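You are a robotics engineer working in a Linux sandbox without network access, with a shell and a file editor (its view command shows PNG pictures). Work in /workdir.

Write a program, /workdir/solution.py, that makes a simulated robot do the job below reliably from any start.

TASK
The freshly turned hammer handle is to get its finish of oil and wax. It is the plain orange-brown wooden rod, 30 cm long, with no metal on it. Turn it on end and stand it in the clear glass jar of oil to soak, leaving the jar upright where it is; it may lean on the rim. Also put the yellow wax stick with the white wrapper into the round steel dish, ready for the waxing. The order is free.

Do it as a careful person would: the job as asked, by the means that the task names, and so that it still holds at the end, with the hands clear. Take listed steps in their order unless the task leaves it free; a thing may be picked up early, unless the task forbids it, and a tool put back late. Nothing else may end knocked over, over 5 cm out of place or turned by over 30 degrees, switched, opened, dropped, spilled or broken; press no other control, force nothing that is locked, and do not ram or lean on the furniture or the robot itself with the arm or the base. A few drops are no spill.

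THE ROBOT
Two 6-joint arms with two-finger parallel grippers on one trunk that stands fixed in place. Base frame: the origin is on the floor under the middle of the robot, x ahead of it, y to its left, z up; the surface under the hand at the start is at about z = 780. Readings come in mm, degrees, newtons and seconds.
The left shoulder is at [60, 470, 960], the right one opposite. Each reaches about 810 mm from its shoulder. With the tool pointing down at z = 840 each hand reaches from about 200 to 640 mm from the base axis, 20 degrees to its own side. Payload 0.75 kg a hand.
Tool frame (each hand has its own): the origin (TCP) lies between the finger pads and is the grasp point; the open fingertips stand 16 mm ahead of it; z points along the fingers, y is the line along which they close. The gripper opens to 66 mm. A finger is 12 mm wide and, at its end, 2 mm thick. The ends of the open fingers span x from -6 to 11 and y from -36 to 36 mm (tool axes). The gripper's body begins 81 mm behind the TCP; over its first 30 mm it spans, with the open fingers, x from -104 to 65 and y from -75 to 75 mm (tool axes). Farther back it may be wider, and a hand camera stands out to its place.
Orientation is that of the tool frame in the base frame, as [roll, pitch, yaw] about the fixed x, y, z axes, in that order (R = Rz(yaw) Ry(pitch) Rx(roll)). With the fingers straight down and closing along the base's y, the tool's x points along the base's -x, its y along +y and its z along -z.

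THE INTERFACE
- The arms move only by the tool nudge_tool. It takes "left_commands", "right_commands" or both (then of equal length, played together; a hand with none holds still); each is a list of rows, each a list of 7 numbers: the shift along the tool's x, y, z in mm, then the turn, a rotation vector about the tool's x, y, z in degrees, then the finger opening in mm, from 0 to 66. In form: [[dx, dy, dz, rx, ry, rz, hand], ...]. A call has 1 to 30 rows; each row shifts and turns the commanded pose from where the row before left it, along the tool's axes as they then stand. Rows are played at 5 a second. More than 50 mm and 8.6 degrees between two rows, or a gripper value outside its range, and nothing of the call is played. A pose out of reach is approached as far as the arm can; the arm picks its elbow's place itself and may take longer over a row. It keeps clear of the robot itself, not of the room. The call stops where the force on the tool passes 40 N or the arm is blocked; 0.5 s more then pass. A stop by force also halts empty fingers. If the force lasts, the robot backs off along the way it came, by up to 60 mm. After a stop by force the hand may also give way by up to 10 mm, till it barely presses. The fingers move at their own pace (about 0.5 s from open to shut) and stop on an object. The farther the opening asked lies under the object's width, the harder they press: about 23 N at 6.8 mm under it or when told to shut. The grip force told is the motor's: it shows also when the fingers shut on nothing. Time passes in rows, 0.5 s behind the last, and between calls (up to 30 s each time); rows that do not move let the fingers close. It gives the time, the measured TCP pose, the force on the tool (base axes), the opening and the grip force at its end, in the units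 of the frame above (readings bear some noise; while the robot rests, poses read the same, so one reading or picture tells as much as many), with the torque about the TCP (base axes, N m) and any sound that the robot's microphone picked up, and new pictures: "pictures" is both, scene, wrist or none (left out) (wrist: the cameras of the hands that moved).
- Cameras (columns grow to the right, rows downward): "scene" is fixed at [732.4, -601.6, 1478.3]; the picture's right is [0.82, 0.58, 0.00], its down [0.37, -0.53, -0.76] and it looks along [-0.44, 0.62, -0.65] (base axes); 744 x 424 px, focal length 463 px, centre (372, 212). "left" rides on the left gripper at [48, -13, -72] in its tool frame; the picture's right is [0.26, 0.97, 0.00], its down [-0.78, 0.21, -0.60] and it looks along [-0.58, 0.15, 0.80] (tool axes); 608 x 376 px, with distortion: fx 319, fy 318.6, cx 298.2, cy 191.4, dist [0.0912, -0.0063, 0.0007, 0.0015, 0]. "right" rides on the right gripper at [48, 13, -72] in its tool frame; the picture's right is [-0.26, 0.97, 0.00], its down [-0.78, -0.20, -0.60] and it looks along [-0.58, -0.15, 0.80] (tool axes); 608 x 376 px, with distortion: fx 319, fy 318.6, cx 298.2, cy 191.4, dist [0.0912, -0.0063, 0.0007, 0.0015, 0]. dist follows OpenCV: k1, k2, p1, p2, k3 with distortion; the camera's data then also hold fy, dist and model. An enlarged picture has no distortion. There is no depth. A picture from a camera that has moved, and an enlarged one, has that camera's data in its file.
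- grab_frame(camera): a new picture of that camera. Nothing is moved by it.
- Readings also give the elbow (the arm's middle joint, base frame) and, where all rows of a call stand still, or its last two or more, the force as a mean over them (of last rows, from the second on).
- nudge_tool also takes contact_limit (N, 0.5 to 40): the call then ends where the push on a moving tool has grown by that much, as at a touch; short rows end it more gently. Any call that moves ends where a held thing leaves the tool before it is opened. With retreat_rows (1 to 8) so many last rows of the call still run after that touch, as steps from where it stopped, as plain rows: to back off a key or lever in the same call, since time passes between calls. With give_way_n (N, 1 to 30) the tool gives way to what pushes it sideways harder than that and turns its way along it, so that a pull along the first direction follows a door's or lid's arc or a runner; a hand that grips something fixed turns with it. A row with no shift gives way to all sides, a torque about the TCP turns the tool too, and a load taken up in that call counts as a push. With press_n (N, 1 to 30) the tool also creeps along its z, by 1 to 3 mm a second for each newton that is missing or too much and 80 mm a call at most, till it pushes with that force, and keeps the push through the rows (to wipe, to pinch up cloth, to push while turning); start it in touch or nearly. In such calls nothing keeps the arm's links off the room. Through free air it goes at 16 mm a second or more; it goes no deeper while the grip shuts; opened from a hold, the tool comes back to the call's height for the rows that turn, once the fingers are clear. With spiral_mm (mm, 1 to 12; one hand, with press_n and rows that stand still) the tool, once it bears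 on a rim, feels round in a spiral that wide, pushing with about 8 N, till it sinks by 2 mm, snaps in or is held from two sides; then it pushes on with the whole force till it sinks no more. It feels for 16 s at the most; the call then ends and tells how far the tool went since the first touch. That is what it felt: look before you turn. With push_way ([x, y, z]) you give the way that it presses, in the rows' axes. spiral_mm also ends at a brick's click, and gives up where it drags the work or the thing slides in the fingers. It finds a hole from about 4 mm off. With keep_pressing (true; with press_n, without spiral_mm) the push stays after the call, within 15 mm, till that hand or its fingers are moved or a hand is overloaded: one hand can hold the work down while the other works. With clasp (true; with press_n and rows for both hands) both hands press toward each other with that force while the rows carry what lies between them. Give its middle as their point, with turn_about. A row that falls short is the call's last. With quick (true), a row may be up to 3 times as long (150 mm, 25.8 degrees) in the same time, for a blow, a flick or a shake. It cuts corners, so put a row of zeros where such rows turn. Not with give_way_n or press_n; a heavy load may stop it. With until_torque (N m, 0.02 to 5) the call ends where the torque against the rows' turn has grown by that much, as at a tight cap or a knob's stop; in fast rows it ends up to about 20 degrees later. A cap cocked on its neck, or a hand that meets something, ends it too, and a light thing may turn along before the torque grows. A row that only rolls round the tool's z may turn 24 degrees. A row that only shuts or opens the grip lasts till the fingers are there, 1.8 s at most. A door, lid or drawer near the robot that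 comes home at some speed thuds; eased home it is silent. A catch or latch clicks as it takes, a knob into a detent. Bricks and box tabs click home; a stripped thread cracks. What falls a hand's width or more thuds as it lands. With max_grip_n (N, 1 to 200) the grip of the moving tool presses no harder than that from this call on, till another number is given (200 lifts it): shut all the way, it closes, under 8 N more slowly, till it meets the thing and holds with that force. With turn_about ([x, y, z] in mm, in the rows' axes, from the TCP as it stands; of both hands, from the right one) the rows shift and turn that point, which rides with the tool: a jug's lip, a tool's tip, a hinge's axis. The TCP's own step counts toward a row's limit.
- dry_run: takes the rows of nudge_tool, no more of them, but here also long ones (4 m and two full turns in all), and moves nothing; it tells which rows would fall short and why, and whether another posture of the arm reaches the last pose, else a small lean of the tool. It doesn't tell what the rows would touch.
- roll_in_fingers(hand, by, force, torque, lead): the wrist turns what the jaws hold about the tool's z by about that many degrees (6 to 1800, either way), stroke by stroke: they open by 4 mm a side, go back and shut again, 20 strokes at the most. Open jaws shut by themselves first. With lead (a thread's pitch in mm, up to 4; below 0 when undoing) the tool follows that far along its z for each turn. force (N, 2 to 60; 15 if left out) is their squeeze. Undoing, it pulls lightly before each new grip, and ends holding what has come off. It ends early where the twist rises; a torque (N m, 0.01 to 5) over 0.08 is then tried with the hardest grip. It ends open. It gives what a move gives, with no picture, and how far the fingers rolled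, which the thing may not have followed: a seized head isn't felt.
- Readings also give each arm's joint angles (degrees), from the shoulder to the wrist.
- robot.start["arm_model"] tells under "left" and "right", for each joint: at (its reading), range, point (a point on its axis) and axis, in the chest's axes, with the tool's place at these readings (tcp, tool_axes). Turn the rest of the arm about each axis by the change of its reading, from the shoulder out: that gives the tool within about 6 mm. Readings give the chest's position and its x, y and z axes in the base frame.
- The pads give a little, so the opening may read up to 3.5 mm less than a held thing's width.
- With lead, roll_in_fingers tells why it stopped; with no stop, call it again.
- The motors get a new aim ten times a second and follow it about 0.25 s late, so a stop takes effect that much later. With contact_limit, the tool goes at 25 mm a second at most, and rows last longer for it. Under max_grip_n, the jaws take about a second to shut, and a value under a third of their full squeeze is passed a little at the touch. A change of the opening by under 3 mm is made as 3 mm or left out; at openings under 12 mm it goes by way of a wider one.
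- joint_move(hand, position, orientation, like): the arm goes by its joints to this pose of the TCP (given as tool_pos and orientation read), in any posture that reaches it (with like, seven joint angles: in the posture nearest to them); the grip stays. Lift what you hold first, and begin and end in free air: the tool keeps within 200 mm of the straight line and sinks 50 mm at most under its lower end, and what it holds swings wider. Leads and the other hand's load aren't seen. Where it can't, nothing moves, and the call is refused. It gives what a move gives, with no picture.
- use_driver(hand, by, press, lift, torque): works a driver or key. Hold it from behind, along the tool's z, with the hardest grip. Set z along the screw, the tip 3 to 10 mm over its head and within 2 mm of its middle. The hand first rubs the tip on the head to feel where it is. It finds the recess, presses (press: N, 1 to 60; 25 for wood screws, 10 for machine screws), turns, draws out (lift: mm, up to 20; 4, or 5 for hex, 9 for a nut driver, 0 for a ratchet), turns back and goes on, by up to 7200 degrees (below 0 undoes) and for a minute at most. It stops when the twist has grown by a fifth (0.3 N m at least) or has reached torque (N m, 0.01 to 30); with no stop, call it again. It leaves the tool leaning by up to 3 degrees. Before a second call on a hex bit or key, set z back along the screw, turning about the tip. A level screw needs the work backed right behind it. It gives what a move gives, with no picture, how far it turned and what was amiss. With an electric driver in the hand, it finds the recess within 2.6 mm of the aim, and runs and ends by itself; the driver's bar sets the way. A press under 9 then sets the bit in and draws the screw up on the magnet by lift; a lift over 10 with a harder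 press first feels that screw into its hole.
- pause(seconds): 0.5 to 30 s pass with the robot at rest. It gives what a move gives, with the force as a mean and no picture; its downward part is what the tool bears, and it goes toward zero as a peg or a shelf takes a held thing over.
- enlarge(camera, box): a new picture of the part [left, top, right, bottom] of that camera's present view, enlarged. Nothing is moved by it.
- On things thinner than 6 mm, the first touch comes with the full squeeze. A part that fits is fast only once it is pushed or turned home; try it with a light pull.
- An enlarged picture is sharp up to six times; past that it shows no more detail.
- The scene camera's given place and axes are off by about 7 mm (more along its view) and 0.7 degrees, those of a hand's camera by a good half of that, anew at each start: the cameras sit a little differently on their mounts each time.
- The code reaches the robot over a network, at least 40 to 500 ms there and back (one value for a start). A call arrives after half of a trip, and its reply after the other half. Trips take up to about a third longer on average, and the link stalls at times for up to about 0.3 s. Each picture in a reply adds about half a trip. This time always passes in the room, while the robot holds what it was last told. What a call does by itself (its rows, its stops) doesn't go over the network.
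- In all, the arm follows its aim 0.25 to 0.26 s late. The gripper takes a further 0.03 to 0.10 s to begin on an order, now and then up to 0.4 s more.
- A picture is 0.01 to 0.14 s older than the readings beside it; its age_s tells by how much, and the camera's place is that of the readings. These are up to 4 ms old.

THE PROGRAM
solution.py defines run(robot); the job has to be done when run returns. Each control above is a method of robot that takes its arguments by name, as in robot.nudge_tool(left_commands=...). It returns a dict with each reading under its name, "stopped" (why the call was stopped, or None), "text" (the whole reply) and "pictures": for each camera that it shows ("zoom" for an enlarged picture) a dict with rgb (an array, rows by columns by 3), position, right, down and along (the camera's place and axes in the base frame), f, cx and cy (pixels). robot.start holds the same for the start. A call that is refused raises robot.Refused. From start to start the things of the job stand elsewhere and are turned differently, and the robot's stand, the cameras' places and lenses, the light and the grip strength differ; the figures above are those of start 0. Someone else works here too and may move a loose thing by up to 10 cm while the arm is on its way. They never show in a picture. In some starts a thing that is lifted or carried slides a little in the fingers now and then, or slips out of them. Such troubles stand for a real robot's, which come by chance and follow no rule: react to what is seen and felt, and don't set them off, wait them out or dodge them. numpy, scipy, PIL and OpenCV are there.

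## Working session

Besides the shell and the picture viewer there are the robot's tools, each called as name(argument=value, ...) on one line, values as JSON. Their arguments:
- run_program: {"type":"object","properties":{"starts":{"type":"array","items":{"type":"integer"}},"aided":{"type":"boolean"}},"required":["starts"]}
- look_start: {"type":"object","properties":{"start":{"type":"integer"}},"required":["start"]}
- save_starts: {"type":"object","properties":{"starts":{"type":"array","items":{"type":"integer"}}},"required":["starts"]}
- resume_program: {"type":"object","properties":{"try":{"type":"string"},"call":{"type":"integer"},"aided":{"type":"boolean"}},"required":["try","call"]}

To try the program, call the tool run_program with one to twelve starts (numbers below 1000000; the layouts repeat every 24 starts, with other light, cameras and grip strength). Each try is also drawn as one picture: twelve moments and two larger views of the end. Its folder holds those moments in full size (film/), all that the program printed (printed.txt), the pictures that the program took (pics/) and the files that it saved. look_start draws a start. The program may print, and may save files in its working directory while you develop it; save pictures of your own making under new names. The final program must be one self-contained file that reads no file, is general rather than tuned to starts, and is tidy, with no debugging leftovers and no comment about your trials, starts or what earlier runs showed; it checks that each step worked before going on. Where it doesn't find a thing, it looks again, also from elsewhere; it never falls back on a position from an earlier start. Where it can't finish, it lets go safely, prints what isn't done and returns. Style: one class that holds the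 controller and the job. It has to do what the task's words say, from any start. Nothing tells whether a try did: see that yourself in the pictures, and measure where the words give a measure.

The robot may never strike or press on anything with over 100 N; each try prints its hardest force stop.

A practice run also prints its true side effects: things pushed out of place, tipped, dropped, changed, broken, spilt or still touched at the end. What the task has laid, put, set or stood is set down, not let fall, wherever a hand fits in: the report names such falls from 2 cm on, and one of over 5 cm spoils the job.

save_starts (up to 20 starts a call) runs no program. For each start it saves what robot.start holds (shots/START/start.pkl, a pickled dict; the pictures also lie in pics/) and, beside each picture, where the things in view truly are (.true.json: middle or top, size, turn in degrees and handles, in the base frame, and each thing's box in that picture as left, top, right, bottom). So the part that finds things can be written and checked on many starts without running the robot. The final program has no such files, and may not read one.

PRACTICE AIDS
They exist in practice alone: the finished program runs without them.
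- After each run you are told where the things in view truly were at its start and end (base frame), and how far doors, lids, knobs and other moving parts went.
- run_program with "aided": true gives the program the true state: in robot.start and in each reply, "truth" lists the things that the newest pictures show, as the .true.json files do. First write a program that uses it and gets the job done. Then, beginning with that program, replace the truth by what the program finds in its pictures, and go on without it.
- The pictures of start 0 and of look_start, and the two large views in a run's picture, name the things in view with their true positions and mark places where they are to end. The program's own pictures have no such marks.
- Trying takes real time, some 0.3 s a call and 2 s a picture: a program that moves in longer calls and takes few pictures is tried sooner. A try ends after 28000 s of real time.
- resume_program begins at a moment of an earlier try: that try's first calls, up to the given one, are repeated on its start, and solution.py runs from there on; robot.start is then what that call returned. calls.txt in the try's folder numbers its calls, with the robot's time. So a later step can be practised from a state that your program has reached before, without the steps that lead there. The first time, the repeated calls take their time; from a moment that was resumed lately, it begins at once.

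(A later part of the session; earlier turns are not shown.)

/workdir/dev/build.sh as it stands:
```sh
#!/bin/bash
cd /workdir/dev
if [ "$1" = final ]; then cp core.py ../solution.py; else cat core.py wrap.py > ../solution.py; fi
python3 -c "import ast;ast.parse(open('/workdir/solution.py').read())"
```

```bash
cd /workdir; sed -n 880,1320p dev/core.py
```

```text
            if name not in self.things:
                return True
            shift, spin = offset(before, self.things[name])
            changed |= norm(shift) > 10 or (name in STICKS and np.degrees(norm(spin)) > 8)
        return changed

    def seek_load_and_vessel(self):
        """Take the load aside, so that it and its vessel are in plain view, and find both anew."""
        name, hand = self.load.name, self.load.hand
        self.park(OTHER[hand])
        self.travel(hand, self.arms[hand].joints - [15, 0, 0, 0, 0, 0])
        self.find(STICKS[name].vessel)
        self.look({name: 60}, ['scene', hand])

    def find(self, name, whole=None):
        """Look for a thing where it was, on the table and in its vessel, from more and more places."""
        self.done.discard(name)
        for camera in self.lookouts():
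            score = name in self.things and self.confirm(camera, name, self.things[name])
            plain = PROOF[name] + 0.15
            for guess in self.scan(whole or self.view(camera), name) if score < plain else ():
                if score < plain:
                    score = max(score, self.confirm(camera, name, guess, rival=score))
            if (name in STICKS and self.in_vessel(camera, name, score)) or score:
                return
            whole = None
        self.things.pop(name, None)
        if self.load and name == STICKS[self.load.name].vessel:
            raise RuntimeError(f'the {name} is nowhere to be seen')

    def lookouts(self):
        """The scene camera; then again with the hands aside; then the hands, moved over the table."""
        yield 'scene'
        free = [hand for hand in SIDE if not (self.load and self.load.hand == hand)]
        for hand in free:
            self.park(hand)
        yield 'scene'
        for x, y in ((450, 60), (580, -40), (400, -100), (520, 260)):
            for hand in free:
                target = np.array([x, y * SIDE[hand], TABLE])
                tools, _ = self.viewpoints(hand, target, *grid(range(0, 360, 20), (50, 60), [380]))
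                cost, joints = self.strain(hand, tools[:, None])
                cost = cost + abs(joints[:, :, 0] - self.arms[hand].joints).sum(-1) / 300
                if cost.min() < EASY:
                    self.set_fingers(hand, WIDE)
                    self.travel(hand, joints[np.unravel_index(cost.argmin(), cost.shape)][0])
                    yield hand
                    self.park(hand)

    @staticmethod
    def resting(name):
        return TABLE + (STICKS[name].rest if name in STICKS else 0)

    def scan(self, view, name):
        """The likeliest poses for a thing anywhere on the table."""
        shape = SHAPES[name]
        anchor = shape[0][1].mean(0) * [name != 'handle', 0, 1]
        middle = np.array([520, -100, self.resting(name)])
        shifts = disc(UP, 560, 4.0)
        shifts = shifts[abs(shifts[:, 0]) < 320]
        colour = view.maps[..., shape[0][0]]
        sizes = 3 if name in STICKS else int(view.f / 24), int(view.f / 14)
        blurred = np.dstack([cv2.blur(colour, (size, size)) for size in sizes])
        pixels = self.project(view, middle + anchor * UP + shifts)[0]
        here, around = (self.sample(blurred, pixels, k, 0) for k in (0, 1))
        count = np.clip((here > 0.4).sum(), 1, 4000 if name in STICKS else None)
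        shifts = shifts[np.argsort((here <= 0.4) + around - here)[:count]]
        headings = np.arange(0, 360, {'handle': 3, 'wax': 8}.get(name, 360))
        guesses = pose(middle, turn('Z', headings)) @ pose(anchor * [-1, 0, 0])
        return self.search(view, shape, guesses, shifts, 4.0, 4)

    def confirm(self, camera, name, guess, view=None, rival=0):
        """Fit a thing on the table near a guess; if it is there, keep its pose and give its score."""
        view, scene = view or self.view(camera, {name: guess}), camera == 'scene'
        play = ON_TABLE * (1 if scene else [1, 1, 15, 4, 4, 1])
        shifts, fits = disc(UP, 16 if scene else 32, 2.0), []
        if name == 'handle':
            shifts = shifts + 2 * np.outer(shifts @ guess[:3, 0], guess[:3, 0])
        for end in (0, 180) if name in STICKS else [0]:
            guesses = [moved(guess, spin=UP * np.radians(end + angle))
                       for angle in (range(-8, 9, 2) if name in STICKS else [0])]
            best = self.search(view, SHAPES[name], guesses, shifts, 2.0)[0]
            fits.append(self.refine(view, SHAPES[name], best, play))
        fit = max(fits, key=lambda fit: fit.score)
        if fit.score < max(PROOF[name], rival) or fit.seen < 0.4 or not self.filled(name, fit):
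            return 0
        heading = np.degrees(np.arctan2(fit.pose[1, 0], fit.pose[0, 0])) * (name in STICKS)
        self.things[name] = pose(np.r_[fit.pose[:2, 3], self.resting(name)], turn('Z', heading))
        self.doubt[name] = 1.5 if scene else 25
        return fit.score

    def filled(self, name, fit):
        """Whether a fitted outline has the thing's colour within it."""
        colour, part = SHAPES[name][0]
        inner = [part.mean(0) + share * (part - part.mean(0)) for share in (0.3, 0.55, 0.8)]
        pixels = self.project(fit.view, place(fit.pose, np.vstack(inner)))[0]
        pixels = pixels[self.sample(fit.view.clear[..., None], pixels, 0, 0) > 0]
        return self.sample(fit.view.maps, pixels, colour, 0).sum() >= 0.42 * len(pixels)

    def in_vessel(self, camera, name, rival=0):
        """Whether a stick is seen resting in its vessel, with a better score than a rival place."""
        stick = STICKS[name]
        if stick.vessel not in self.things:
            return False
        vessel, middle = VESSELS[stick.vessel], self.things[stick.vessel][:3, 3]
        if name == 'handle':
            slope, heading = grid([90 * end + lean for end in (1, -1) for lean in (0, 5, 10, 15, 20)], range(0, 360, 20))
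            rotation = turn('ZY', heading, slope)
            rising = rotation[..., 0] * np.sign(rotation[:, 2:, 0])
            position = UP * (vessel.floor + 55) + rising * (stick.half - 55)
        else:
            slope, heading = grid(range(-32, 33, 8), range(0, 360, 12))
            rotation, position = turn('ZY', heading, slope), UP * (vessel.floor + 31)
        guesses = pose(middle + position, rotation)
        view = self.view(camera, {stick.vessel: self.things[stick.vessel], name: guesses[0]})
        sight = unit(middle - view.pose[:3, 3])
        shifts = disc(sight, 21 if camera == 'scene' else 39, 3.0)
        fits = [self.refine(view, SHAPES[name], self.search(view, SHAPES[name], some, shifts, 3.0)[0],
                            np.array([6, 6, 6, 8, 8, 8]))
                for some in np.array_split(guesses, 2 if name == 'handle' else 3)]
        fit = max(fits, key=lambda fit: fit.score)
        if fit.score < max(0.5, rival) or fit.seen < 0.4:
            return False
        self.things[name] = fit.pose
        self.done.add(name)
        return True

    def look(self, wanted, cameras, landmarks=0):
        """Fit the hands' true poses and the load's to new pictures; true if all wanted is seen.

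        Each wanted thing comes with the distance within which it is sought. The other things on
        the table are sought within the landmarks' distance, and used where they are plainly seen.
        """
        others = [name for name in self.things if landmarks and name not in (*wanted, *self.done)]
        carried = self.load.name if self.load else None
        framed = {name: self.things[name] for name in wanted}
        sightings = []
        for view in [self.view(camera, framed if camera == 'scene' else None) for camera in cameras]:
            if self.load and carried not in wanted:
                view = self.past_load(view, self.things[carried])
            for name in (*wanted, *others):
                fit = self.spot(view, name, wanted.get(name, landmarks))
                if fit.seen > 0.25 and fit.score > (0.48 if name in wanted else 0.65) \
                        and (name == carried or self.filled(name, fit)):
                    sightings.append((name, fit))
                if name == carried:
                    view = self.past_load(view, fit.pose)
        while sightings:
            priors = {fit.view.camera: (self.tool(fit.view.camera), HAND_PLAY)
                      for _, fit in sightings if fit.view.camera != 'scene'}
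            for name, _ in sightings:
                # Only the scene camera can tell that a thing is elsewhere and not the hand.
                placed = any(fit.view.camera == 'scene' for other, fit in sightings if other == name)
                doubt = 1 if placed else self.doubt[name] / 20
                play = IN_HAND[name] if name == carried else ON_TABLE * [doubt, doubt, 1, 1, 1, doubt]
                priors[name] = (self.things[name], play)
            poses = {key: prior for key, (prior, _) in priors.items()}
            for noise in (20, 8, 3, 1.5):
                self.adjust(sightings, poses, priors, noise)
            for reach in (3, 2, 1.5):
                checked = [(name, self.match(fit.view, SHAPES[name], poses[name], reach)) for name, fit in sightings]
                self.adjust(checked, poses, priors, 0.6)
            kept = [after.score / before.score for (_, before), (_, after) in zip(sightings, checked)]
            if min(kept) > 0.6:
                break
            del sightings[int(np.argmin(kept))]
        if not sightings:
            return False
        for key, found in poses.items():
            if key in SIDE:
                self.correct(key, found)
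            else:
                self.things[key] = found
        if carried in poses:
            hand = self.load.hand
            self.load.held = self.centred(inv(self.tool(hand)) @ poses[carried])
            self.correct(hand, poses[carried] @ inv(self.load.held))
        return set(wanted) <= set(poses)

    def spot(self, view, name, slack):
        """The best fit of a thing in one picture, near where it is expected."""
        guesses, play = [self.things[name]], IN_PICTURE
        sight = unit(guesses[0][:3, 3] - view.pose[:3, 3])
        if self.load and self.load.name == name:
            slipped = pose(rotation=turn('Y', np.linspace(-0.5, 0.5, 11) * slack))
            guesses, play = self.tool(self.load.hand) @ slipped @ self.load.held, IN_HAND[name]
        guesses = [moved(guess, spin=sight * np.radians(angle))
                   for guess in guesses for angle in np.linspace(-1, 1, 7) * min(9, slack / 4)]
        guess = self.search(view, SHAPES[name], guesses, disc(sight, slack, 3.0), 3.0)[0]
        return self.refine(view, SHAPES[name], guess, play)

    # ---------------------------------------------------------------------------------- pictures

    @staticmethod
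    def optics(picture):
        axes = Rotation.from_matrix(np.c_[picture['right'], picture['down'], picture['along']])
        return SimpleNamespace(pose=pose(picture['position'], axes.as_matrix()), f=float(picture['f']),
                               centre=np.float32([picture['cx'], picture['cy']]) - 0.5)

    @staticmethod
    def hues(rgb):
        """Red over green, green over blue, and brightness, all as logarithms."""
        red, green, blue = np.moveaxis(np.log(rgb.astype(np.float32) + 6), -1, 0)
        return red - green, green - blue, green

    def wood_hue(self, rgb):
        red, yellow, light = self.hues(rgb)
        wood = (red > 0.1) & (yellow > 0.3) & (light > 4.4) & (rgb[..., 0] < 250)
        return (np.median(red[wood]), np.median(yellow[wood])) if wood.any() else (0.3, 0.6)

    def view(self, camera, things=None):
        """A new picture, enlarged round the given things, with its features and what hides it."""
        size, lens = np.array(self.size[camera]), self.lens[camera]
        if camera in SIDE:
            lens.pose = self.tool(camera) @ self.arms[camera].mount
        low, high, depth = 0 * size, size, np.inf
        if things:
            pixels, depths = self.project(lens, np.vstack(
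                [place(thing, part) for name, thing in things.items() for _, part in SHAPES[name]]))
            depth = depths.mean()
            half = np.maximum(np.ptp(pixels, axis=0) / 2 + 60 * lens.f / max(depth, 60), size / 12)
            half = np.minimum(half, size / 2)
            middle = np.clip((pixels.min(0) + pixels.max(0)) / 2, half, size - half)
            low, high = middle - half, middle + half
        box = [int(edge) for edge in (*low, *high)]
        picture = self.robot.enlarge(camera=camera, box=box)['pictures']['zoom']
        view = self.optics(picture)
        view.camera, view.rgb = camera, picture['rgb']
        if camera in SIDE:
            view.pose = lens.pose
        self.add_features(view)
        self.mask_arms(view, depth)
        return view

    def add_features(self, view):
        """Maps of how each pixel differs from the bench's wood, whatever the light."""
        red, yellow, light = self.hues(view.rgb)
        red, yellow = red - self.wood[view.camera][0], yellow - self.wood[view.camera][1]
        # Where the red is overexposed, it is made up from the yellow that goes with it.
        red = np.where(view.rgb[..., 0] < 250, red, np.maximum(red, yellow))
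        wood = (abs(red) < 0.08) & (abs(yellow) < 0.17)
        if wood.mean() > 0.05:
            red, yellow, light = (hue - np.median(hue[wood]) for hue in (red, yellow, light))
        else:
            light = light - np.percentile(light, 75)
        grey, black = ramp(-red - yellow, 0.2, 0.5), ramp(-light, 0.3, 1.0)
        # The oil is dark amber but where it mirrors a lamp; such a patch is wider than a shaving.
        amber = ramp(yellow - light, 0.3, 1.2) * ramp(yellow, -0.1, 0.15)
        width = int(6 * view.f / max(view.pose[2, 3] - TABLE, 200)) | 1
        sheen = cv2.morphologyEx(ramp(-red - yellow, 0.3, 0.55) * ramp(light, -0.7, -0.4),
                                 cv2.MORPH_OPEN, np.ones((width, width)))
        view.maps = np.dstack([ramp(red, 0.04, 0.28) * ramp(light, -1.8, -1.3),
                               ramp(red + 0.3 * yellow, -0.02, 0.13) * ramp(light, -1.5, -1.1),
                               ramp(-red - yellow, 0.03, 0.38) * ramp(light, -1.2, -0.6),
                               grey, -4 * light, black, np.maximum(amber, sheen)]).astype(np.float32)
        view.bare = np.float32((abs(red) < 0.08) & (abs(yellow) < 0.17) & (light > -0.8))

    def mask_arms(self, view, depth):
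        """Mark the pixels that the robot's own parts cover, as far as they lie before a depth."""
        view.clear = np.ones(view.rgb.shape[:2], np.uint8)
        for hand, arm in self.arms.items():
            if hand == view.camera:
                fingers = self.finger_shape(arm.gap, 66, 0.3)
                self.paint(view.clear, 0, view, fingers, self.tool(hand), view.f / 40)
                continue
            balls, radii = self.arm_balls(hand, arm.joints, arm.gap)
            for pixel, distance, radius in zip(*self.project(view, balls), radii):
                if radius < distance < depth + 10:
                    cv2.circle(view.clear, np.int32(pixel), int((radius + 3) * view.f / distance), 0, -1)

    def past_load(self, view, load):
        """The same view without the load, and with a wider margin round all that hides it."""
        view = SimpleNamespace(**{**vars(view), 'clear': view.clear.copy()})
        depth = self.project(view, load[:3, 3])[1]
        if depth > 30:
            self.paint(view.clear, 0, view, SHAPES[self.load.name], load, 1)
        width = 2 * int(5 * view.f / max(depth, 300)) + 1
        view.clear = cv2.erode(view.clear, np.ones((width, width)))
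        return view

    def paint(self, image, value, view, shape, thing, border):
        for _, part in shape:
            hull = cv2.convexHull(np.int32(self.project(view, place(thing, part))[0].round()))
            cv2.fillConvexPoly(image, hull, value)
            cv2.polylines(image, [hull], True, value, int(border))

    @staticmethod
    def finger_shape(gap, length, flare):
        tip = np.array([[x, gap / 2 + y, 16] for x in (-2.1, 7.4) for y in (0, 1.6)])
        root = tip + length * np.array([[x, y, -1] for x in (-0.18, 0.33) for y in (0, flare)])
        return [(BLACK, np.vstack([tip, root]) * [1, side, 1]) for side in (1, -1)]

    @staticmethod
    def project(view, points):
        local = (points - view.pose[:3, 3].astype(points.dtype)) @ view.pose[:3, :3].astype(points.dtype)
        depth = np.maximum(local[..., 2], 1.0)
        return local[..., :2] * (view.f / depth)[..., None] + view.centre, depth

    @staticmethod
    def sample(maps, pixels, features, outside):
        height, width = maps.shape[:2]
        column, row = np.moveaxis(np.int32(np.floor(pixels + 0.5)), -1, 0)
        inside = (column >= 0) & (column < width) & (row >= 0) & (row < height)
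        return np.where(inside, maps[row * inside, column * inside, features], outside)

    def outline(self, view, shape, thing, step):
        """Points along a shape's outline in a picture, their outward normals and their features."""
        eye, parts = (inv(thing) @ view.pose)[:3, 3], []
        for feature, cloud in shape:
            pixels, depth = self.project(view, place(thing, cloud))
            if depth.min() > 12:
                hull = cv2.convexHull(np.float32(pixels), returnPoints=False)[:, 0]
                edges = np.roll(pixels[hull], -1, 0) - pixels[hull]
                parts.append(SimpleNamespace(feature=feature, ring=cloud[hull], pixels=pixels[hull],
                                             normals=unit(edges[:, ::-1] * [1, -1] + 1e-9),
                                             distance=norm(cloud.mean(0) - eye)))
        opaque = shape[-1][0] != DARKER      # a vessel's inner outline shows within its outer one
        points, normals, features = [np.zeros((0, 3))], [np.zeros((0, 2))], [np.zeros(0, int)]
        for part in parts:
            sides = np.roll(part.ring, -1, 0) - part.ring
            lengths = norm(sides, axis=1)
            ends = np.cumsum(lengths)
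            stations = np.arange(step / 2, ends[-1], step)
            side = np.searchsorted(ends, stations)
            line = part.ring[side] + sides[side] * (1 - (ends[side] - stations) / lengths[side])[:, None]
            pixels, depth = self.project(view, place(thing, line))
            beyond = pixels + part.normals[side] * (view.f / depth)[:, None]
            shown = np.ones(len(line), bool)
            for other in parts:
                if opaque and other is not part and (other.feature == part.feature or other.distance < part.distance):
                    shown &= ((beyond[:, None] - other.pixels) * other.normals).sum(-1).max(1) > 0
            points.append(line[shown])
            normals.append(part.normals[side][shown])
            features.append(np.full(shown.sum(), part.feature))
        return np.vstack(points), np.vstack(normals), np.concatenate(features)

    def search(self, view, shape, guesses, shifts, step, count=1):
        """Of all guesses with all shifts, those whose outline has the most contrast across it."""
        scale = view.f / max(self.project(view, guesses[0][:3, 3])[1], 60)
        maps = cv2.GaussianBlur(view.maps, (0, 0), max(0.4, 0.35 * step * scale))
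        maps[view.clear == 0] = np.nan
        scores = np.zeros((len(guesses), len(shifts)))
        for guess, score in zip(guesses, scores):
            points, normals, features = self.outline(view, shape, guess, 6.0)
            if len(points) >= 8:
                pixels, depth = self.project(view, np.float32(place(guess, points)) + np.float32(shifts)[:, None])
                across = np.float32(normals) * (0.9 * step * view.f / np.maximum(depth, 30))[..., None]
                contrast = np.clip(self.sample(maps, pixels - across, features, np.nan)
                                   - self.sample(maps, pixels + across, features, np.nan), -0.4, 1)
                score[:] = np.nansum(contrast, 1) / np.maximum(np.isfinite(contrast).sum(1), 0.6 * len(points))
        found = []
        for _ in range(count):
            guess, shift = np.unravel_index(scores.argmax(), scores.shape)
            found.append(moved(guesses[guess], shifts[shift]))
            scores[:, norm(shifts - shifts[shift], axis=1) < 40] = -1
        return found

    def match(self, view, shape, thing, reach):
        """Pair outline points with the edges within reach, and tell what share has one right there."""
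        points, normals, features = self.outline(view, shape, thing, 3.0)
        pixels, depth = self.project(view, place(thing, points))
        fit = SimpleNamespace(view=view, pose=thing, points=points[:0], score=0.0, seen=0.0)
        if len(points) < 8:
            return fit
        scale = view.f / np.maximum(depth, 30)
        width, span = max(1.2, 0.5 * np.median(scale)), max(2.5, reach * np.median(scale))
        offsets = np.arange(-span, span + 0.01, 0.5)

        def across(image, shift):
            at = np.float32(pixels[:, None] + normals[:, None] * (offsets + shift)[:, None])
            return cv2.remap(image, at[..., 0], at[..., 1], cv2.INTER_LINEAR)

        clear = (across(view.clear, -width) & across(view.clear, width)).all(1) & (depth > 20)
        steps = np.zeros((len(points), len(offsets)), np.float32)
        for feature in set(features):
            image = np.ascontiguousarray(view.maps[..., feature])
            contrast = sum(across(image, -k * width) - across(image, k * width) for k in (0.5, 1, 1.5)) / 3
            steps[features == feature] = contrast[features == feature]
        peaks = np.zeros_like(steps)
        peaks[:, 1:-1] = steps[:, 1:-1] * ((steps[:, 1:-1] >= steps[:, :-2]) & (steps[:, 1:-1] > steps[:, 2:]))
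        best = (np.tanh(peaks) * (1 - 0.5 * (offsets / span) ** 2)).argmax(1)
        strength = ramp(peaks[np.arange(len(points)), best], 0.12, 0.45) * clear
        found = np.flatnonzero(strength)
        before, peak, after = (steps[found, best[found] + k] for k in (-1, 0, 1))
        gaps = offsets[best[found]] + 0.25 * (before - after) / (before - 2 * peak + after - 1e-9)
        fit.points, fit.normals, fit.weights = points[found], normals[found], strength[found]
        fit.pixels = pixels[found] + fit.normals * gaps[:, None]
        fit.seen = clear.mean()
        votes = ramp(steps[:, abs(offsets) <= max(1.5, np.median(scale))].max(1), 0.12, 0.45)
        fit.score = votes[clear].sum() / max(clear.sum(), 0.4 * len(points))
        return fit

    def refine(self, view, shape, guess, play, reach=5.0):
        """Draw a shape's outline onto the edges in one picture."""
        poses = {'thing': guess}
        for reach in (reach, 0.7 * reach, 3, 2, 1.5):
            self.adjust([('thing', self.match(view, shape, poses['thing'], reach))], poses,
                        {'thing': (guess, play)}, max(0.6, reach / 3))
        return self.match(view, shape, poses['thing'], 1.5)

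    def adjust(self, sightings, poses, priors, noise):
        """Robust least squares: move things and hands until outlines lie on their matched edges."""
        slots = {key: slice(6 * k, 6 * k + 6) for k, key in enumerate(priors)}
        firmness = block_diag(*[guess[:3, :3] / spread ** 2 @ guess[:3, :3].T for guess, play in priors.values()
                                for spread in (play[:3], np.radians(play[3:]))])

        def follow_hands():
            for _, fit in sightings:
                if fit.view.camera in priors:
                    fit.view.pose = poses[fit.view.camera] @ self.arms[fit.view.camera].mount

        for _ in range(3):
            follow_hands()
            normal, pull = firmness.copy(), firmness @ np.ravel([offset(poses[key], priors[key][0]) for key in priors])
            for name, fit in sightings:
                if not len(fit.points):
                    continue
                view, points = fit.view, place(poses[name], fit.points)
                pixels, depth = self.project(view, points)
                errors = ((fit.pixels - pixels) * fit.normals).sum(1) * depth / view.f
                ways = np.c_[fit.normals, ((view.centre - pixels) * fit.normals).sum(1) / view.f] @ view.pose[:3, :3].T
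                spread = np.maximum(noise, 0.6 * depth / view.f)
                weights = fit.weights / (spread ** 2 + errors ** 2) * min(1, 30 / len(errors))
                slopes = np.zeros((len(errors), len(pull)))
                for key, sign in ((name, 1), (view.camera, -1)):
                    if key in priors:
                        slopes[:, slots[key]] = sign * np.c_[ways, np.cross(points - poses[key][:3, 3], ways)]
                normal += slopes.T @ (slopes * weights[:, None])
                pull += slopes.T @ (weights * errors)
            change = np.linalg.solve(normal, pull)
            for key, slot in slots.items():
                poses[key] = moved(poses[key], *change[slot].reshape(2, 3))
        follow_hands()


def run(robot):
    FinishingJob(robot).run()
```

```bash
cd /workdir; cat dev/wrap.py; cat dev/ed.py
```

```text
# ---- development wrapper
import copy, pickle, time, traceback
np.set_printoptions(precision=1, suppress=True, linewidth=200)
TRUE = {'hammer handle': 'handle', 'wax stick': 'wax', 'jar of finishing oil': 'jar', 'steel oil dish': 'dish'}
MOSAIC = True
LOG = open('log.txt', 'w')
def log(*a): print(*a, file=LOG, flush=True)
class Spy:
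    def __init__(self, robot):
        self.r = robot; self.start = robot.start; self.Refused = robot.Refused; self.n = 0; self.pics = []; self.truth = {}; self.last = robot.start
    def __getattr__(self, name):
        def call(**k):
            try: r = getattr(self.r, name)(**k)
            except self.Refused as e:
                log('   refused', name, str(e)[:200]); raise
            self.n += 1
            if name == 'enlarge':
                p = dict(r['pictures']['zoom']); p['rgb'] = cv2.imencode('.png', p['rgb'])[1]; self.pics.append(p)
                for t in r.get('truth') or []:
                    if t['name'] in TRUE: self.truth[TRUE[t['name']]] = t
            else:
                self.last = r
                if r['stopped']: log(f'   #{self.n} stopped:', r['stopped'][:90])
                if 'sound' in r: log(f'   #{self.n} sound', r['sound'])
            return r
        return call
class Debug(FinishingJob):
    records = []; fits = []; count = 0
    def refine(self, view, shape, guess, play, reach=5.0):
        fit = super().refine(view, shape, guess, play, reach); self.fits.append((shape, view.pose.copy(), fit)); return fit
    def traced(self, method, *a):
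        state = copy.deepcopy({k: v for k, v in self.__dict__.items() if k not in ('robot', 'overview')})
        self.robot.pics = []; self.fits.clear(); self.robot.truth = {}
        out = None
        try:
            self.depth += 1; out = getattr(super(), method)(*a); return out
        finally:
            self.depth -= 1
            a = tuple(None if isinstance(x, SimpleNamespace) else x for x in a); self.records.append((method, a, state, list(self.robot.pics), dict(self.robot.truth))); k = len(self.records) - 1
            names = {id(s): n for n, s in SHAPES.items()}
            log(f'[{k}] #{self.robot.n} {method}{a} -> {out}:', ' '.join(f'{f.view.camera[0]}:{names.get(id(s), "f")[0]} {f.score:.2f}/{f.seen:.2f}' for s, _, f in self.fits))
            ims = {}
            for s, P, f in self.fits:
                v = copy.copy(f.view); v.pose = P
                if id(f.view) not in ims:
                    im = v.rgb[..., ::-1].copy(); im[v.clear == 0] = im[v.clear == 0] // 2 + np.uint8([50, 0, 0]); ims[id(f.view)] = im
                for u in self.project(v, place(f.pose, self.outline(v, s, f.pose, 4.0)[0]))[0]:
                    if abs(u).max() < 5000: cv2.circle(ims[id(f.view)], (int(u[0] * 4), int(u[1] * 4)), 4, (255, 255, 0) if f.score > .45 else (0, 0, 255), -1, 16, 2)
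            for j, im in enumerate(ims.values()): cv2.imwrite(f'd{k:02d}_{j}.jpg', im)
            if method == 'look':
                log('      bias', *[f'{h[0]} {a_.shift} {np.degrees(Rotation.from_matrix(a_.twist).as_rotvec())}' for h, a_ in self.arms.items()])
                if self.load:
                    n = self.load.name; v = STICKS[n].vessel; T = self.robot.truth; X = self.things[n]
                    log('      held', self.load.held[:3, 3], 'axis', self.load.held[:3, 0] * 100, 'rel', X[:3, 3] - self.things[v][:3, 3], 'dir', X[:3, 0] * 100,
                        *(['TRUE', np.array(T[n]['centre']) - [*T[v]['centre'][:2], TABLE], T[n]['tilt'], T[n]['yaw']] if n in T and v in T else []))
    def look(self, wanted, cameras, landmarks=0): return self.traced('look', wanted, cameras, landmarks)
    def calibrate(self, *a): return self.traced('calibrate', *a)
    def refresh(self): return self.traced('refresh') if not self.inner else super().refresh()
    inner = False
    def in_vessel(self, camera, name, rival=0): return super().in_vessel(camera, name, rival) if self.depth else self.traced('in_vessel', camera, name, rival)
    depth = 0
    def find(self, name, whole=None):
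        out = self.traced('find', name, whole)
        if name in self.things: log('      at', self.things[name][:3, 3], self.things[name][:3, 0] * 100, name in self.done)
    def choose_grasp(self, name):
        t = time.time(); h, g, f = super().choose_grasp(name); z = g[:3, 2]
        log(f'GRASP {name} {h} at {g[0,3]:.0f} tilt {np.degrees(np.arcsin(z[0])):.0f} lean {np.degrees(np.arctan2(z[1],-z[2])):.0f} x{np.sign(g[0,0])} flip {f} {time.time()-t:.1f}s'); return h, g, f
    def push(self, hand, shift, spin=np.zeros(3), step=15.0):
        a = self.arms[hand].reading; r = super().push(hand, shift, spin, step); d, w = offset(a, self.arms[hand].reading)
        log(f'   #{self.robot.n} push {hand[0]} {shift} {np.degrees(spin)} got {d} {np.degrees(w)} F {np.array(self.robot.last[hand+"_ft_force"])} gap {self.arms[hand].gap} z {self.tool(hand)[2,3]:.1f}'); return r
    def swing(self, hand, joints):
        r = super().swing(hand, joints); log(f'   #{self.robot.n} swing {hand[0]} {joints} -> {self.arms[hand].joints - joints} at {self.tool(hand)[:3,3]} gap {self.arms[hand].gap} t {self.robot.last["clock"]}'); return r
    def set_fingers(self, hand, opening):
        super().set_fingers(hand, opening); log(f'   #{self.robot.n} fingers {hand[0]} {opening} -> {self.arms[hand].gap} {self.robot.last[hand+"_grasp_force"]}')
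    def attempt(self, step, *a):
        def logged(*b):
            try: return step(*b)
            except Exception as e:
                log('SETBACK', repr(e)); raise
        return super().attempt(logged, *a)
    def follow(self, hand, joints):
        super().follow(hand, joints); log(f'   #{self.robot.n} follow {hand[0]} {joints} -> {self.arms[hand].joints - joints} at {self.tool(hand)[:3,3]} gap {self.arms[hand].gap}')
    def choose_spot(self, onward):
        r = super().choose_spot(onward); log('SPOT', onward, round(r[0], 1)); return r
    def put(self): log('PUT'); return super().put()
    def lay_down(self, *a): log('LAY', a[0][:2, 3], a[0][:2, 0] * 100); return super().lay_down(*a)
    def set_down(self, *a): log('SET DOWN'); return super().set_down(*a)
def run(robot):
    if MOSAIC:
        H, W = robot.start['pictures']['scene']['rgb'].shape[:2]; tiles = []
        for j in range(4):
            for i in range(4):
                p = dict(robot.enlarge(camera='scene', box=[i * W // 4, j * H // 4, (i + 1) * W // 4, (j + 1) * H // 4])['pictures']['zoom']); p['rgb'] = cv2.imencode('.jpg', p['rgb'][..., ::-1], [1, 97])[1]; tiles.append(p)
        pickle.dump((dict(robot.start), tiles), open('mosaic.pkl', 'wb'))
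    J = Debug(Spy(robot)); t = time.time(); c = time.process_time()
    try: J.run()
    except Exception: log(traceback.format_exc()); print(traceback.format_exc()[-700:])
    log('END', J.robot.last['clock'], 'calls', J.robot.n, 'real', round(time.time() - t), 'cpu', round(time.process_time() - c))
    pickle.dump(J.records, open('records.pkl', 'wb'))
class Ed:
    def __init__(s,f='core.py'): s.f=f; s.s=open(f).read()
    def rep(s,a,b,n=1):
        assert s.s.count(a)==n,(a,s.s.count(a)); s.s=s.s.replace(a,b)
    def between(s,a,b,new):
        assert s.s.count(a)==1,(a,s.s.count(a)); i=s.s.index(a); j=s.s.index(b,i+1); s.s=s.s[:i]+new+s.s[j:]
    def save(s): open(s.f,'w').write(s.s)
```

```bash
cd /workdir/dev; cp core.py core_v4.py; sed -i 's/^MOSAIC = True/MOSAIC = False/' wrap.py; ./build.sh
```

```text
(no output)
```

run_program(starts=[98,99,100,101,102,103,104,105,106,107,108,109])

```text
start 98: the program ran to its end; ended at 166 s after 116 calls; force stops 0; side effects: none; picture: runs/019_start98/film.png
truly, at the start (base frame, mm): hammer handle middle [393.0, -220.0, 796.0], turned 0.0 degrees; jar of finishing oil middle [491.0, 25.0, 835.0], turned 100.0 degrees; wax stick middle [581.0, -130.0, 791.0], turned -17.0 degrees; steel oil dish middle [396.0, 149.0, 803.0], turned 10.0 degrees; centre punch middle [517.0, -278.0, 786.0], turned -86.0 degrees
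truly, at the end (base frame, mm): hammer handle middle [492.0, 25.0, 934.0], turned 32.0 degrees; jar of finishing oil middle [491.0, 25.0, 835.0], turned 100.0 degrees; wax stick middle [400.0, 152.0, 816.0], turned 30.0 degrees; steel oil dish middle [396.0, 149.0, 803.0], turned 10.0 degrees; coarse sanding block middle [530.0, -490.0, 795.0], turned -94.0 degrees; centre punch middle [517.0, -278.0, 786.0], turned -86.0 degrees
truly, parts that move: caliper leg turns from 0 (shut) to 45 (open) degrees: 0 at the start, 0 to 0 on the way, 0 at the end; banjo lock lever turns from 0 (shut) to 50 (open) degrees: -0 at the start, -0 to -0 on the way, -0 at the end; tailstock lock lever turns from 0 (shut) to 55 (open) degrees: -0 at the start, -0 to -0 on the way, -0 at the end
Done: the wax is in the dish.
Done: the handle is in the jar.

start 99: the program ran to its end; ended at 186 s after 107 calls; force stops 0; side effects: none; picture: runs/019_start99/film.png
truly, at the start (base frame, mm): hammer handle middle [393.0, -170.0, 796.0], turned 0.0 degrees; jar of finishing oil middle [577.0, 80.0, 835.0], turned -138.0 degrees; wax stick middle [584.0, -53.0, 791.0], turned 49.0 degrees; steel oil dish middle [330.0, 113.0, 803.0], turned -9.0 degrees; centre punch middle [517.0, -228.0, 786.0], turned -86.0 degrees; caliper leg middle [596.0, -211.0, 784.0], turned to 0.0 degrees (shut 0.0, open 45.0); outside calipers middle [645.0, -236.0, 781.0], turned -90.0 degrees; coarse sanding block middle [530.0, -440.0, 795.0], turned -94.0 degrees
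truly, at the end (base frame, mm): hammer handle middle [574.0, 79.0, 934.0], turned 63.0 degrees; jar of finishing oil middle [577.0, 80.0, 835.0], turned -139.0 degrees; wax stick middle [330.0, 114.0, 816.0], turned -121.0 degrees; steel oil dish middle [329.0, 110.0, 803.0], turned -8.0 degrees; coarse sanding block middle [530.0, -440.0, 795.0], turned -94.0 degrees; centre punch middle [517.0, -228.0, 786.0], turned -86.0 degrees
truly, parts that move: caliper leg turns from 0 (shut) to 45 (open) degrees: 0 at the start, 0 to 0 on the way, 0 at the end; banjo lock lever turns from 0 (shut) to 50 (open) degrees: -0 at the start, -0 to -0 on the way, -0 at the end; left bench drawer slides from 0 (shut) to 340 (open) mm: 0 at the start, 0 to 0 on the way, 0 at the end; tool rest lock lever turns from 0 (shut) to 90 (open) degrees: 0 at the start, 0 to 0 on the way, 0 at the end
Done: the wax is in the dish.
Done: the handle is in the jar.

start 100: the program ran to its end; ended at 173 s after 103 calls; force stops 0; side effects: none; picture: runs/019_start100/film.png
truly, at the start (base frame, mm): hammer handle middle [393.0, -170.0, 796.0], turned 0.0 degrees; jar of finishing oil middle [565.0, 97.0, 835.0], turned 2.0 degrees; wax stick middle [516.0, -106.0, 791.0], turned 31.0 degrees; steel oil dish middle [315.0, 65.0, 803.0], turned -110.0 degrees; centre punch middle [517.0, -228.0, 786.0], turned -86.0 degrees
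truly, at the end (base frame, mm): hammer handle middle [561.0, 96.0, 934.0], turned 75.0 degrees; jar of finishing oil middle [565.0, 97.0, 835.0], turned 2.0 degrees; wax stick middle [313.0, 70.0, 816.0], turned -72.0 degrees; steel oil dish middle [315.0, 65.0, 803.0], turned -110.0 degrees; coarse sanding block middle [530.0, -440.0, 795.0], turned -94.0 degrees; centre punch middle [517.0, -228.0, 786.0], turned -86.0 degrees
truly, parts that move: caliper leg turns from 0 (shut) to 45 (open) degrees: 0 at the start, 0 to 0 on the way, 0 at the end; left bench drawer slides from 0 (shut) to 340 (open) mm: 0 at the start, 0 to 0 on the way, 0 at the end; tool rest lock lever turns from 0 (shut) to 90 (open) degrees: 0 at the start, 0 to 0 on the way, 0 at the end
Done: the wax is in the dish.
Done: the handle is in the jar.

start 101: the program ran to its end; ended at 194 s after 146 calls; force stops 0; side effects: none; picture: runs/019_start101/film.png
truly, at the start (base frame, mm): hammer handle middle [393.0, -170.0, 796.0], turned 0.0 degrees; jar of finishing oil middle [539.0, 87.0, 835.0], turned -160.0 degrees; wax stick middle [543.0, -73.0, 791.0], turned -80.0 degrees; steel oil dish middle [450.0, 222.0, 803.0], turned 72.0 degrees; centre punch middle [517.0, -228.0, 786.0], turned -86.0 degrees
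truly, at the end (base frame, mm): hammer handle middle [539.0, 82.0, 934.0], turned 74.0 degrees; jar of finishing oil middle [539.0, 87.0, 835.0], turned -160.0 degrees; wax stick middle [457.0, 230.0, 817.0], turned -118.0 degrees; steel oil dish middle [450.0, 222.0, 803.0], turned 72.0 degrees; coarse sanding block middle [530.0, -440.0, 795.0], turned -94.0 degrees; centre punch middle [517.0, -228.0, 786.0], turned -86.0 degrees
truly, parts that move: caliper leg turns from 0 (shut) to 45 (open) degrees: 0 at the start, 0 to 0 on the way, 0 at the end; tool rest lock lever turns from 0 (shut) to 90 (open) degrees: 0 at the start, 0 to 0 on the way, 0 at the end; banjo lock lever turns from 0 (shut) to 50 (open) degrees: -0 at the start, -0 to -0 on the way, -0 at the end
Done: the wax is in the dish.
Done: the handle is in the jar.

start 102: the program ran to its end; ended at 123 s after 111 calls; force stops 0; side effects: none; picture: runs/019_start102/film.png
truly, at the start (base frame, mm): hammer handle middle [443.0, -120.0, 796.0], turned 0.0 degrees; jar of finishing oil middle [547.0, 140.0, 835.0], turned -125.0 degrees; wax stick middle [554.0, 9.0, 791.0], turned -28.0 degrees; steel oil dish middle [363.0, 217.0, 803.0], turned 46.0 degrees; centre punch middle [567.0, -178.0, 786.0], turned -86.0 degrees
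truly, at the end (base frame, mm): hammer handle middle [551.0, 141.0, 934.0], turned 10.0 degrees; jar of finishing oil middle [547.0, 140.0, 835.0], turned -125.0 degrees; wax stick middle [356.0, 215.0, 816.0], turned -1.0 degrees; steel oil dish middle [363.0, 218.0, 803.0], turned 46.0 degrees; coarse sanding block middle [580.0, -390.0, 795.0], turned -94.0 degrees
truly, parts that move: caliper leg turns from 0 (shut) to 45 (open) degrees: 0 at the start, 0 to 0 on the way, 0 at the end; left bench drawer slides from 0 (shut) to 340 (open) mm: 0 at the start, 0 to 0 on the way, 0 at the end
Done: the wax is in the dish.
Done: the handle is in the jar.

start 103: the program ran to its end; ended at 158 s after 125 calls; force stops 0; side effects: none; picture: runs/019_start103/film.png
truly, at the start (base frame, mm): hammer handle middle [393.0, -220.0, 796.0], turned 0.0 degrees; jar of finishing oil middle [568.0, -20.0, 835.0], turned 154.0 degrees; wax stick middle [531.0, -134.0, 791.0], turned -112.0 degrees; steel oil dish middle [408.0, 165.0, 803.0], turned 173.0 degrees; centre punch middle [517.0, -278.0, 786.0], turned -86.0 degrees
truly, at the end (base frame, mm): hammer handle middle [568.0, -22.0, 934.0], turned 23.0 degrees; jar of finishing oil middle [568.0, -20.0, 835.0], turned 154.0 degrees; wax stick middle [395.0, 149.0, 816.0], turned -99.0 degrees; steel oil dish middle [393.0, 144.0, 803.0], turned 176.0 degrees; coarse sanding block middle [530.0, -490.0, 795.0], turned -94.0 degrees; centre punch middle [517.0, -278.0, 786.0], turned -86.0 degrees
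truly, parts that move: caliper leg turns from 0 (shut) to 45 (open) degrees: 0 at the start, 0 to 0 on the way, 0 at the end; left bench drawer slides from 0 (shut) to 340 (open) mm: 0 at the start, 0 to 0 on the way, 0 at the end; banjo lock lever turns from 0 (shut) to 50 (open) degrees: -0 at the start, -0 to -0 on the way, -0 at the end; tool rest lock lever turns from 0 (shut) to 90 (open) degrees: 0 at the start, 0 to 0 on the way, 0 at the end
Setback: something was moved
Done: the wax is in the dish.
Done: the handle is in the jar.

start 104: the program ran to its end; ended at 175 s after 124 calls; force stops 0; side effects: none; picture: runs/019_start104/film.png
truly, at the start (base frame, mm): hammer handle middle [393.0, -220.0, 796.0], turned 0.0 degrees; jar of finishing oil middle [574.0, 76.0, 835.0], turned 132.0 degrees; wax stick middle [581.0, -108.0, 791.0], turned -27.0 degrees; steel oil dish middle [301.0, 169.0, 803.0], turned -1.0 degrees; centre punch middle [517.0, -278.0, 786.0], turned -86.0 degrees
truly, at the end (base frame, mm): hammer handle middle [570.0, 74.0, 934.0], turned 51.0 degrees; jar of finishing oil middle [574.0, 76.0, 835.0], turned 132.0 degrees; wax stick middle [300.0, 167.0, 816.0], turned -105.0 degrees; steel oil dish middle [299.0, 162.0, 803.0], turned -1.0 degrees; coarse sanding block middle [530.0, -490.0, 795.0], turned -94.0 degrees; centre punch middle [517.0, -278.0, 786.0], turned -86.0 degrees
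truly, parts that move: caliper leg turns from 0 (shut) to 45 (open) degrees: 0 at the start, 0 to 0 on the way, 0 at the end; banjo lock lever turns from 0 (shut) to 50 (open) degrees: -0 at the start, -0 to -0 on the way, -0 at the end; tool rest lock lever turns from 0 (shut) to 90 (open) degrees: 0 at the start, 0 to 0 on the way, 0 at the end
Setback: the way into the dish has changed
Done: the wax is in the dish.
Done: the handle is in the jar.

start 105: the program ran to its end; ended at 215 s after 141 calls; force stops 0; side effects: none; picture: runs/019_start105/film.png
truly, at the start (base frame, mm): hammer handle middle [443.0, -170.0, 796.0], turned 0.0 degrees; jar of finishing oil middle [627.0, 145.0, 835.0], turned -152.0 degrees; wax stick middle [582.0, -45.0, 791.0], turned 177.0 degrees; steel oil dish middle [330.0, 55.0, 803.0], turned -12.0 degrees; centre punch middle [567.0, -228.0, 786.0], turned -86.0 degrees
truly, at the end (base frame, mm): hammer handle middle [628.0, 147.0, 934.0], turned 4.0 degrees; jar of finishing oil middle [627.0, 145.0, 835.0], turned -152.0 degrees; wax stick middle [332.0, 59.0, 816.0], turned 59.0 degrees; steel oil dish middle [330.0, 54.0, 803.0], turned -13.0 degrees
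truly, parts that move: caliper leg turns from 0 (shut) to 45 (open) degrees: 0 at the start, 0 to 0 on the way, 0 at the end; left bench drawer slides from 0 (shut) to 340 (open) mm: 0 at the start, 0 to 0 on the way, 0 at the end; tool rest lock lever turns from 0 (shut) to 90 (open) degrees: 0 at the start, 0 to 0 on the way, 0 at the end
Done: the wax is in the dish.
Done: the handle is in the jar.

start 106: the program ran to its end; ended at 238 s after 191 calls; force stops 0; side effects: none; picture: runs/019_start106/film.png
truly, at the start (base frame, mm): hammer handle middle [393.0, -170.0, 796.0], turned 0.0 degrees; jar of finishing oil middle [492.0, 182.0, 835.0], turned -155.0 degrees; wax stick middle [578.0, -69.0, 791.0], turned 66.0 degrees; steel oil dish middle [354.0, 194.0, 803.0], turned -128.0 degrees; centre punch middle [517.0, -228.0, 786.0], turned -86.0 degrees
truly, at the end (base frame, mm): hammer handle middle [494.0, 178.0, 934.0], turned -111.0 degrees; jar of finishing oil middle [492.0, 182.0, 835.0], turned -155.0 degrees; wax stick middle [358.0, 203.0, 817.0], turned 75.0 degrees; steel oil dish middle [353.0, 195.0, 803.0], turned -128.0 degrees; coarse sanding block middle [530.0, -440.0, 795.0], turned -94.0 degrees; centre punch middle [517.0, -228.0, 786.0], turned -86.0 degrees
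truly, parts that move: caliper leg turns from 0 (shut) to 45 (open) degrees: 0 at the start, 0 to 0 on the way, 0 at the end
Done: the wax is in the dish.
Done: the handle is in the jar.

start 107: the program ran to its end; ended at 179 s after 118 calls; force stops 0; side effects: none; picture: runs/019_start107/film.png
truly, at the start (base frame, mm): hammer handle middle [393.0, -170.0, 796.0], turned 0.0 degrees; jar of finishing oil middle [585.0, 51.0, 835.0], turned 84.0 degrees; wax stick middle [484.0, -107.0, 791.0], turned 5.0 degrees; steel oil dish middle [425.0, 112.0, 803.0], turned 55.0 degrees; centre punch middle [517.0, -228.0, 786.0], turned -86.0 degrees; caliper leg middle [596.0, -211.0, 784.0], turned to 0.0 degrees (shut 0.0, open 45.0); coarse sanding block middle [530.0, -440.0, 795.0], turned -94.0 degrees
truly, at the end (base frame, mm): hammer handle middle [612.0, 31.0, 927.0], turned 44.0 degrees; jar of finishing oil middle [585.0, 51.0, 835.0], turned 84.0 degrees; wax stick middle [428.0, 111.0, 816.0], turned 40.0 degrees; steel oil dish middle [424.0, 108.0, 803.0], turned 53.0 degrees; coarse sanding block middle [530.0, -440.0, 795.0], turned -94.0 degrees; centre punch middle [517.0, -228.0, 786.0], turned -86.0 degrees
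truly, parts that move: caliper leg turns from 0 (shut) to 45 (open) degrees: 0 at the start, 0 to 0 on the way, 0 at the end; tool rest lock lever turns from 0 (shut) to 90 (open) degrees: 0 at the start, 0 to 0 on the way, 0 at the end; banjo lock lever turns from 0 (shut) to 50 (open) degrees: -0 at the start, -0 to -0 on the way, -0 at the end
Done: the wax is in the dish.
Done: the handle is in the jar.

start 108: the program ran to its end; ended at 192 s after 152 calls; force stops 0; side effects: none; picture: runs/019_start108/film.png
truly, at the start (base frame, mm): hammer handle middle [393.0, -170.0, 796.0], turned 0.0 degrees; jar of finishing oil middle [513.0, 13.0, 835.0], turned 101.0 degrees; wax stick middle [640.0, -104.0, 791.0], turned 7.0 degrees; steel oil dish middle [382.0, 209.0, 803.0], turned -28.0 degrees; centre punch middle [517.0, -228.0, 786.0], turned -86.0 degrees; caliper leg middle [596.0, -211.0, 784.0], turned to 0.0 degrees (shut 0.0, open 45.0); outside calipers middle [645.0, -236.0, 781.0], turned -90.0 degrees
truly, at the end (base frame, mm): hammer handle middle [514.0, 12.0, 934.0], turned 31.0 degrees; jar of finishing oil middle [513.0, 13.0, 835.0], turned 101.0 degrees; wax stick middle [388.0, 218.0, 817.0], turned 60.0 degrees; steel oil dish middle [382.0, 209.0, 803.0], turned -28.0 degrees; coarse sanding block middle [530.0, -440.0, 795.0], turned -94.0 degrees
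truly, parts that move: caliper leg turns from 0 (shut) to 45 (open) degrees: 0 at the start, 0 to 0 on the way, 0 at the end; banjo lock lever turns from 0 (shut) to 50 (open) degrees: -0 at the start, -0 to -0 on the way, -0 at the end
Done: the wax is in the dish.
Done: the handle is in the jar.

start 109: the program ran to its end; ended at 219 s after 145 calls; force stops 0; side effects: none; picture: runs/019_start109/film.png
truly, at the start (base frame, mm): hammer handle middle [393.0, -270.0, 796.0], turned 0.0 degrees; jar of finishing oil middle [630.0, -21.0, 835.0], turned 161.0 degrees; wax stick middle [606.0, -133.0, 791.0], turned 48.0 degrees; steel oil dish middle [452.0, 104.0, 803.0], turned 118.0 degrees; centre punch middle [517.0, -328.0, 786.0], turned -86.0 degrees
truly, at the end (base frame, mm): hammer handle middle [612.0, -45.0, 932.0], turned 38.0 degrees; jar of finishing oil middle [630.0, -21.0, 835.0], turned 160.0 degrees; wax stick middle [452.0, 110.0, 818.0], turned 73.0 degrees; steel oil dish middle [452.0, 104.0, 803.0], turned 118.0 degrees; centre punch middle [517.0, -328.0, 786.0], turned -86.0 degrees; coarse sanding block middle [530.0, -540.0, 795.0], turned -94.0 degrees
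truly, parts that move: caliper leg turns from 0 (shut) to 45 (open) degrees: 0 at the start, 0 to 0 on the way, 0 at the end; banjo lock lever turns from 0 (shut) to 50 (open) degrees: -0 at the start, -0 to -0 on the way, -0 at the end; tool rest lock lever turns from 0 (shut) to 90 (open) degrees: 0 at the start, 0 to 0 on the way, -0 at the end; tool rest turns from -25 (shut) to 25 (open) degrees: -0 at the start, -0 to -0 on the way, -0 at the end
Setback: the way into the dish has changed
Done: the wax is in the dish.
Done: the handle is in the jar.
```

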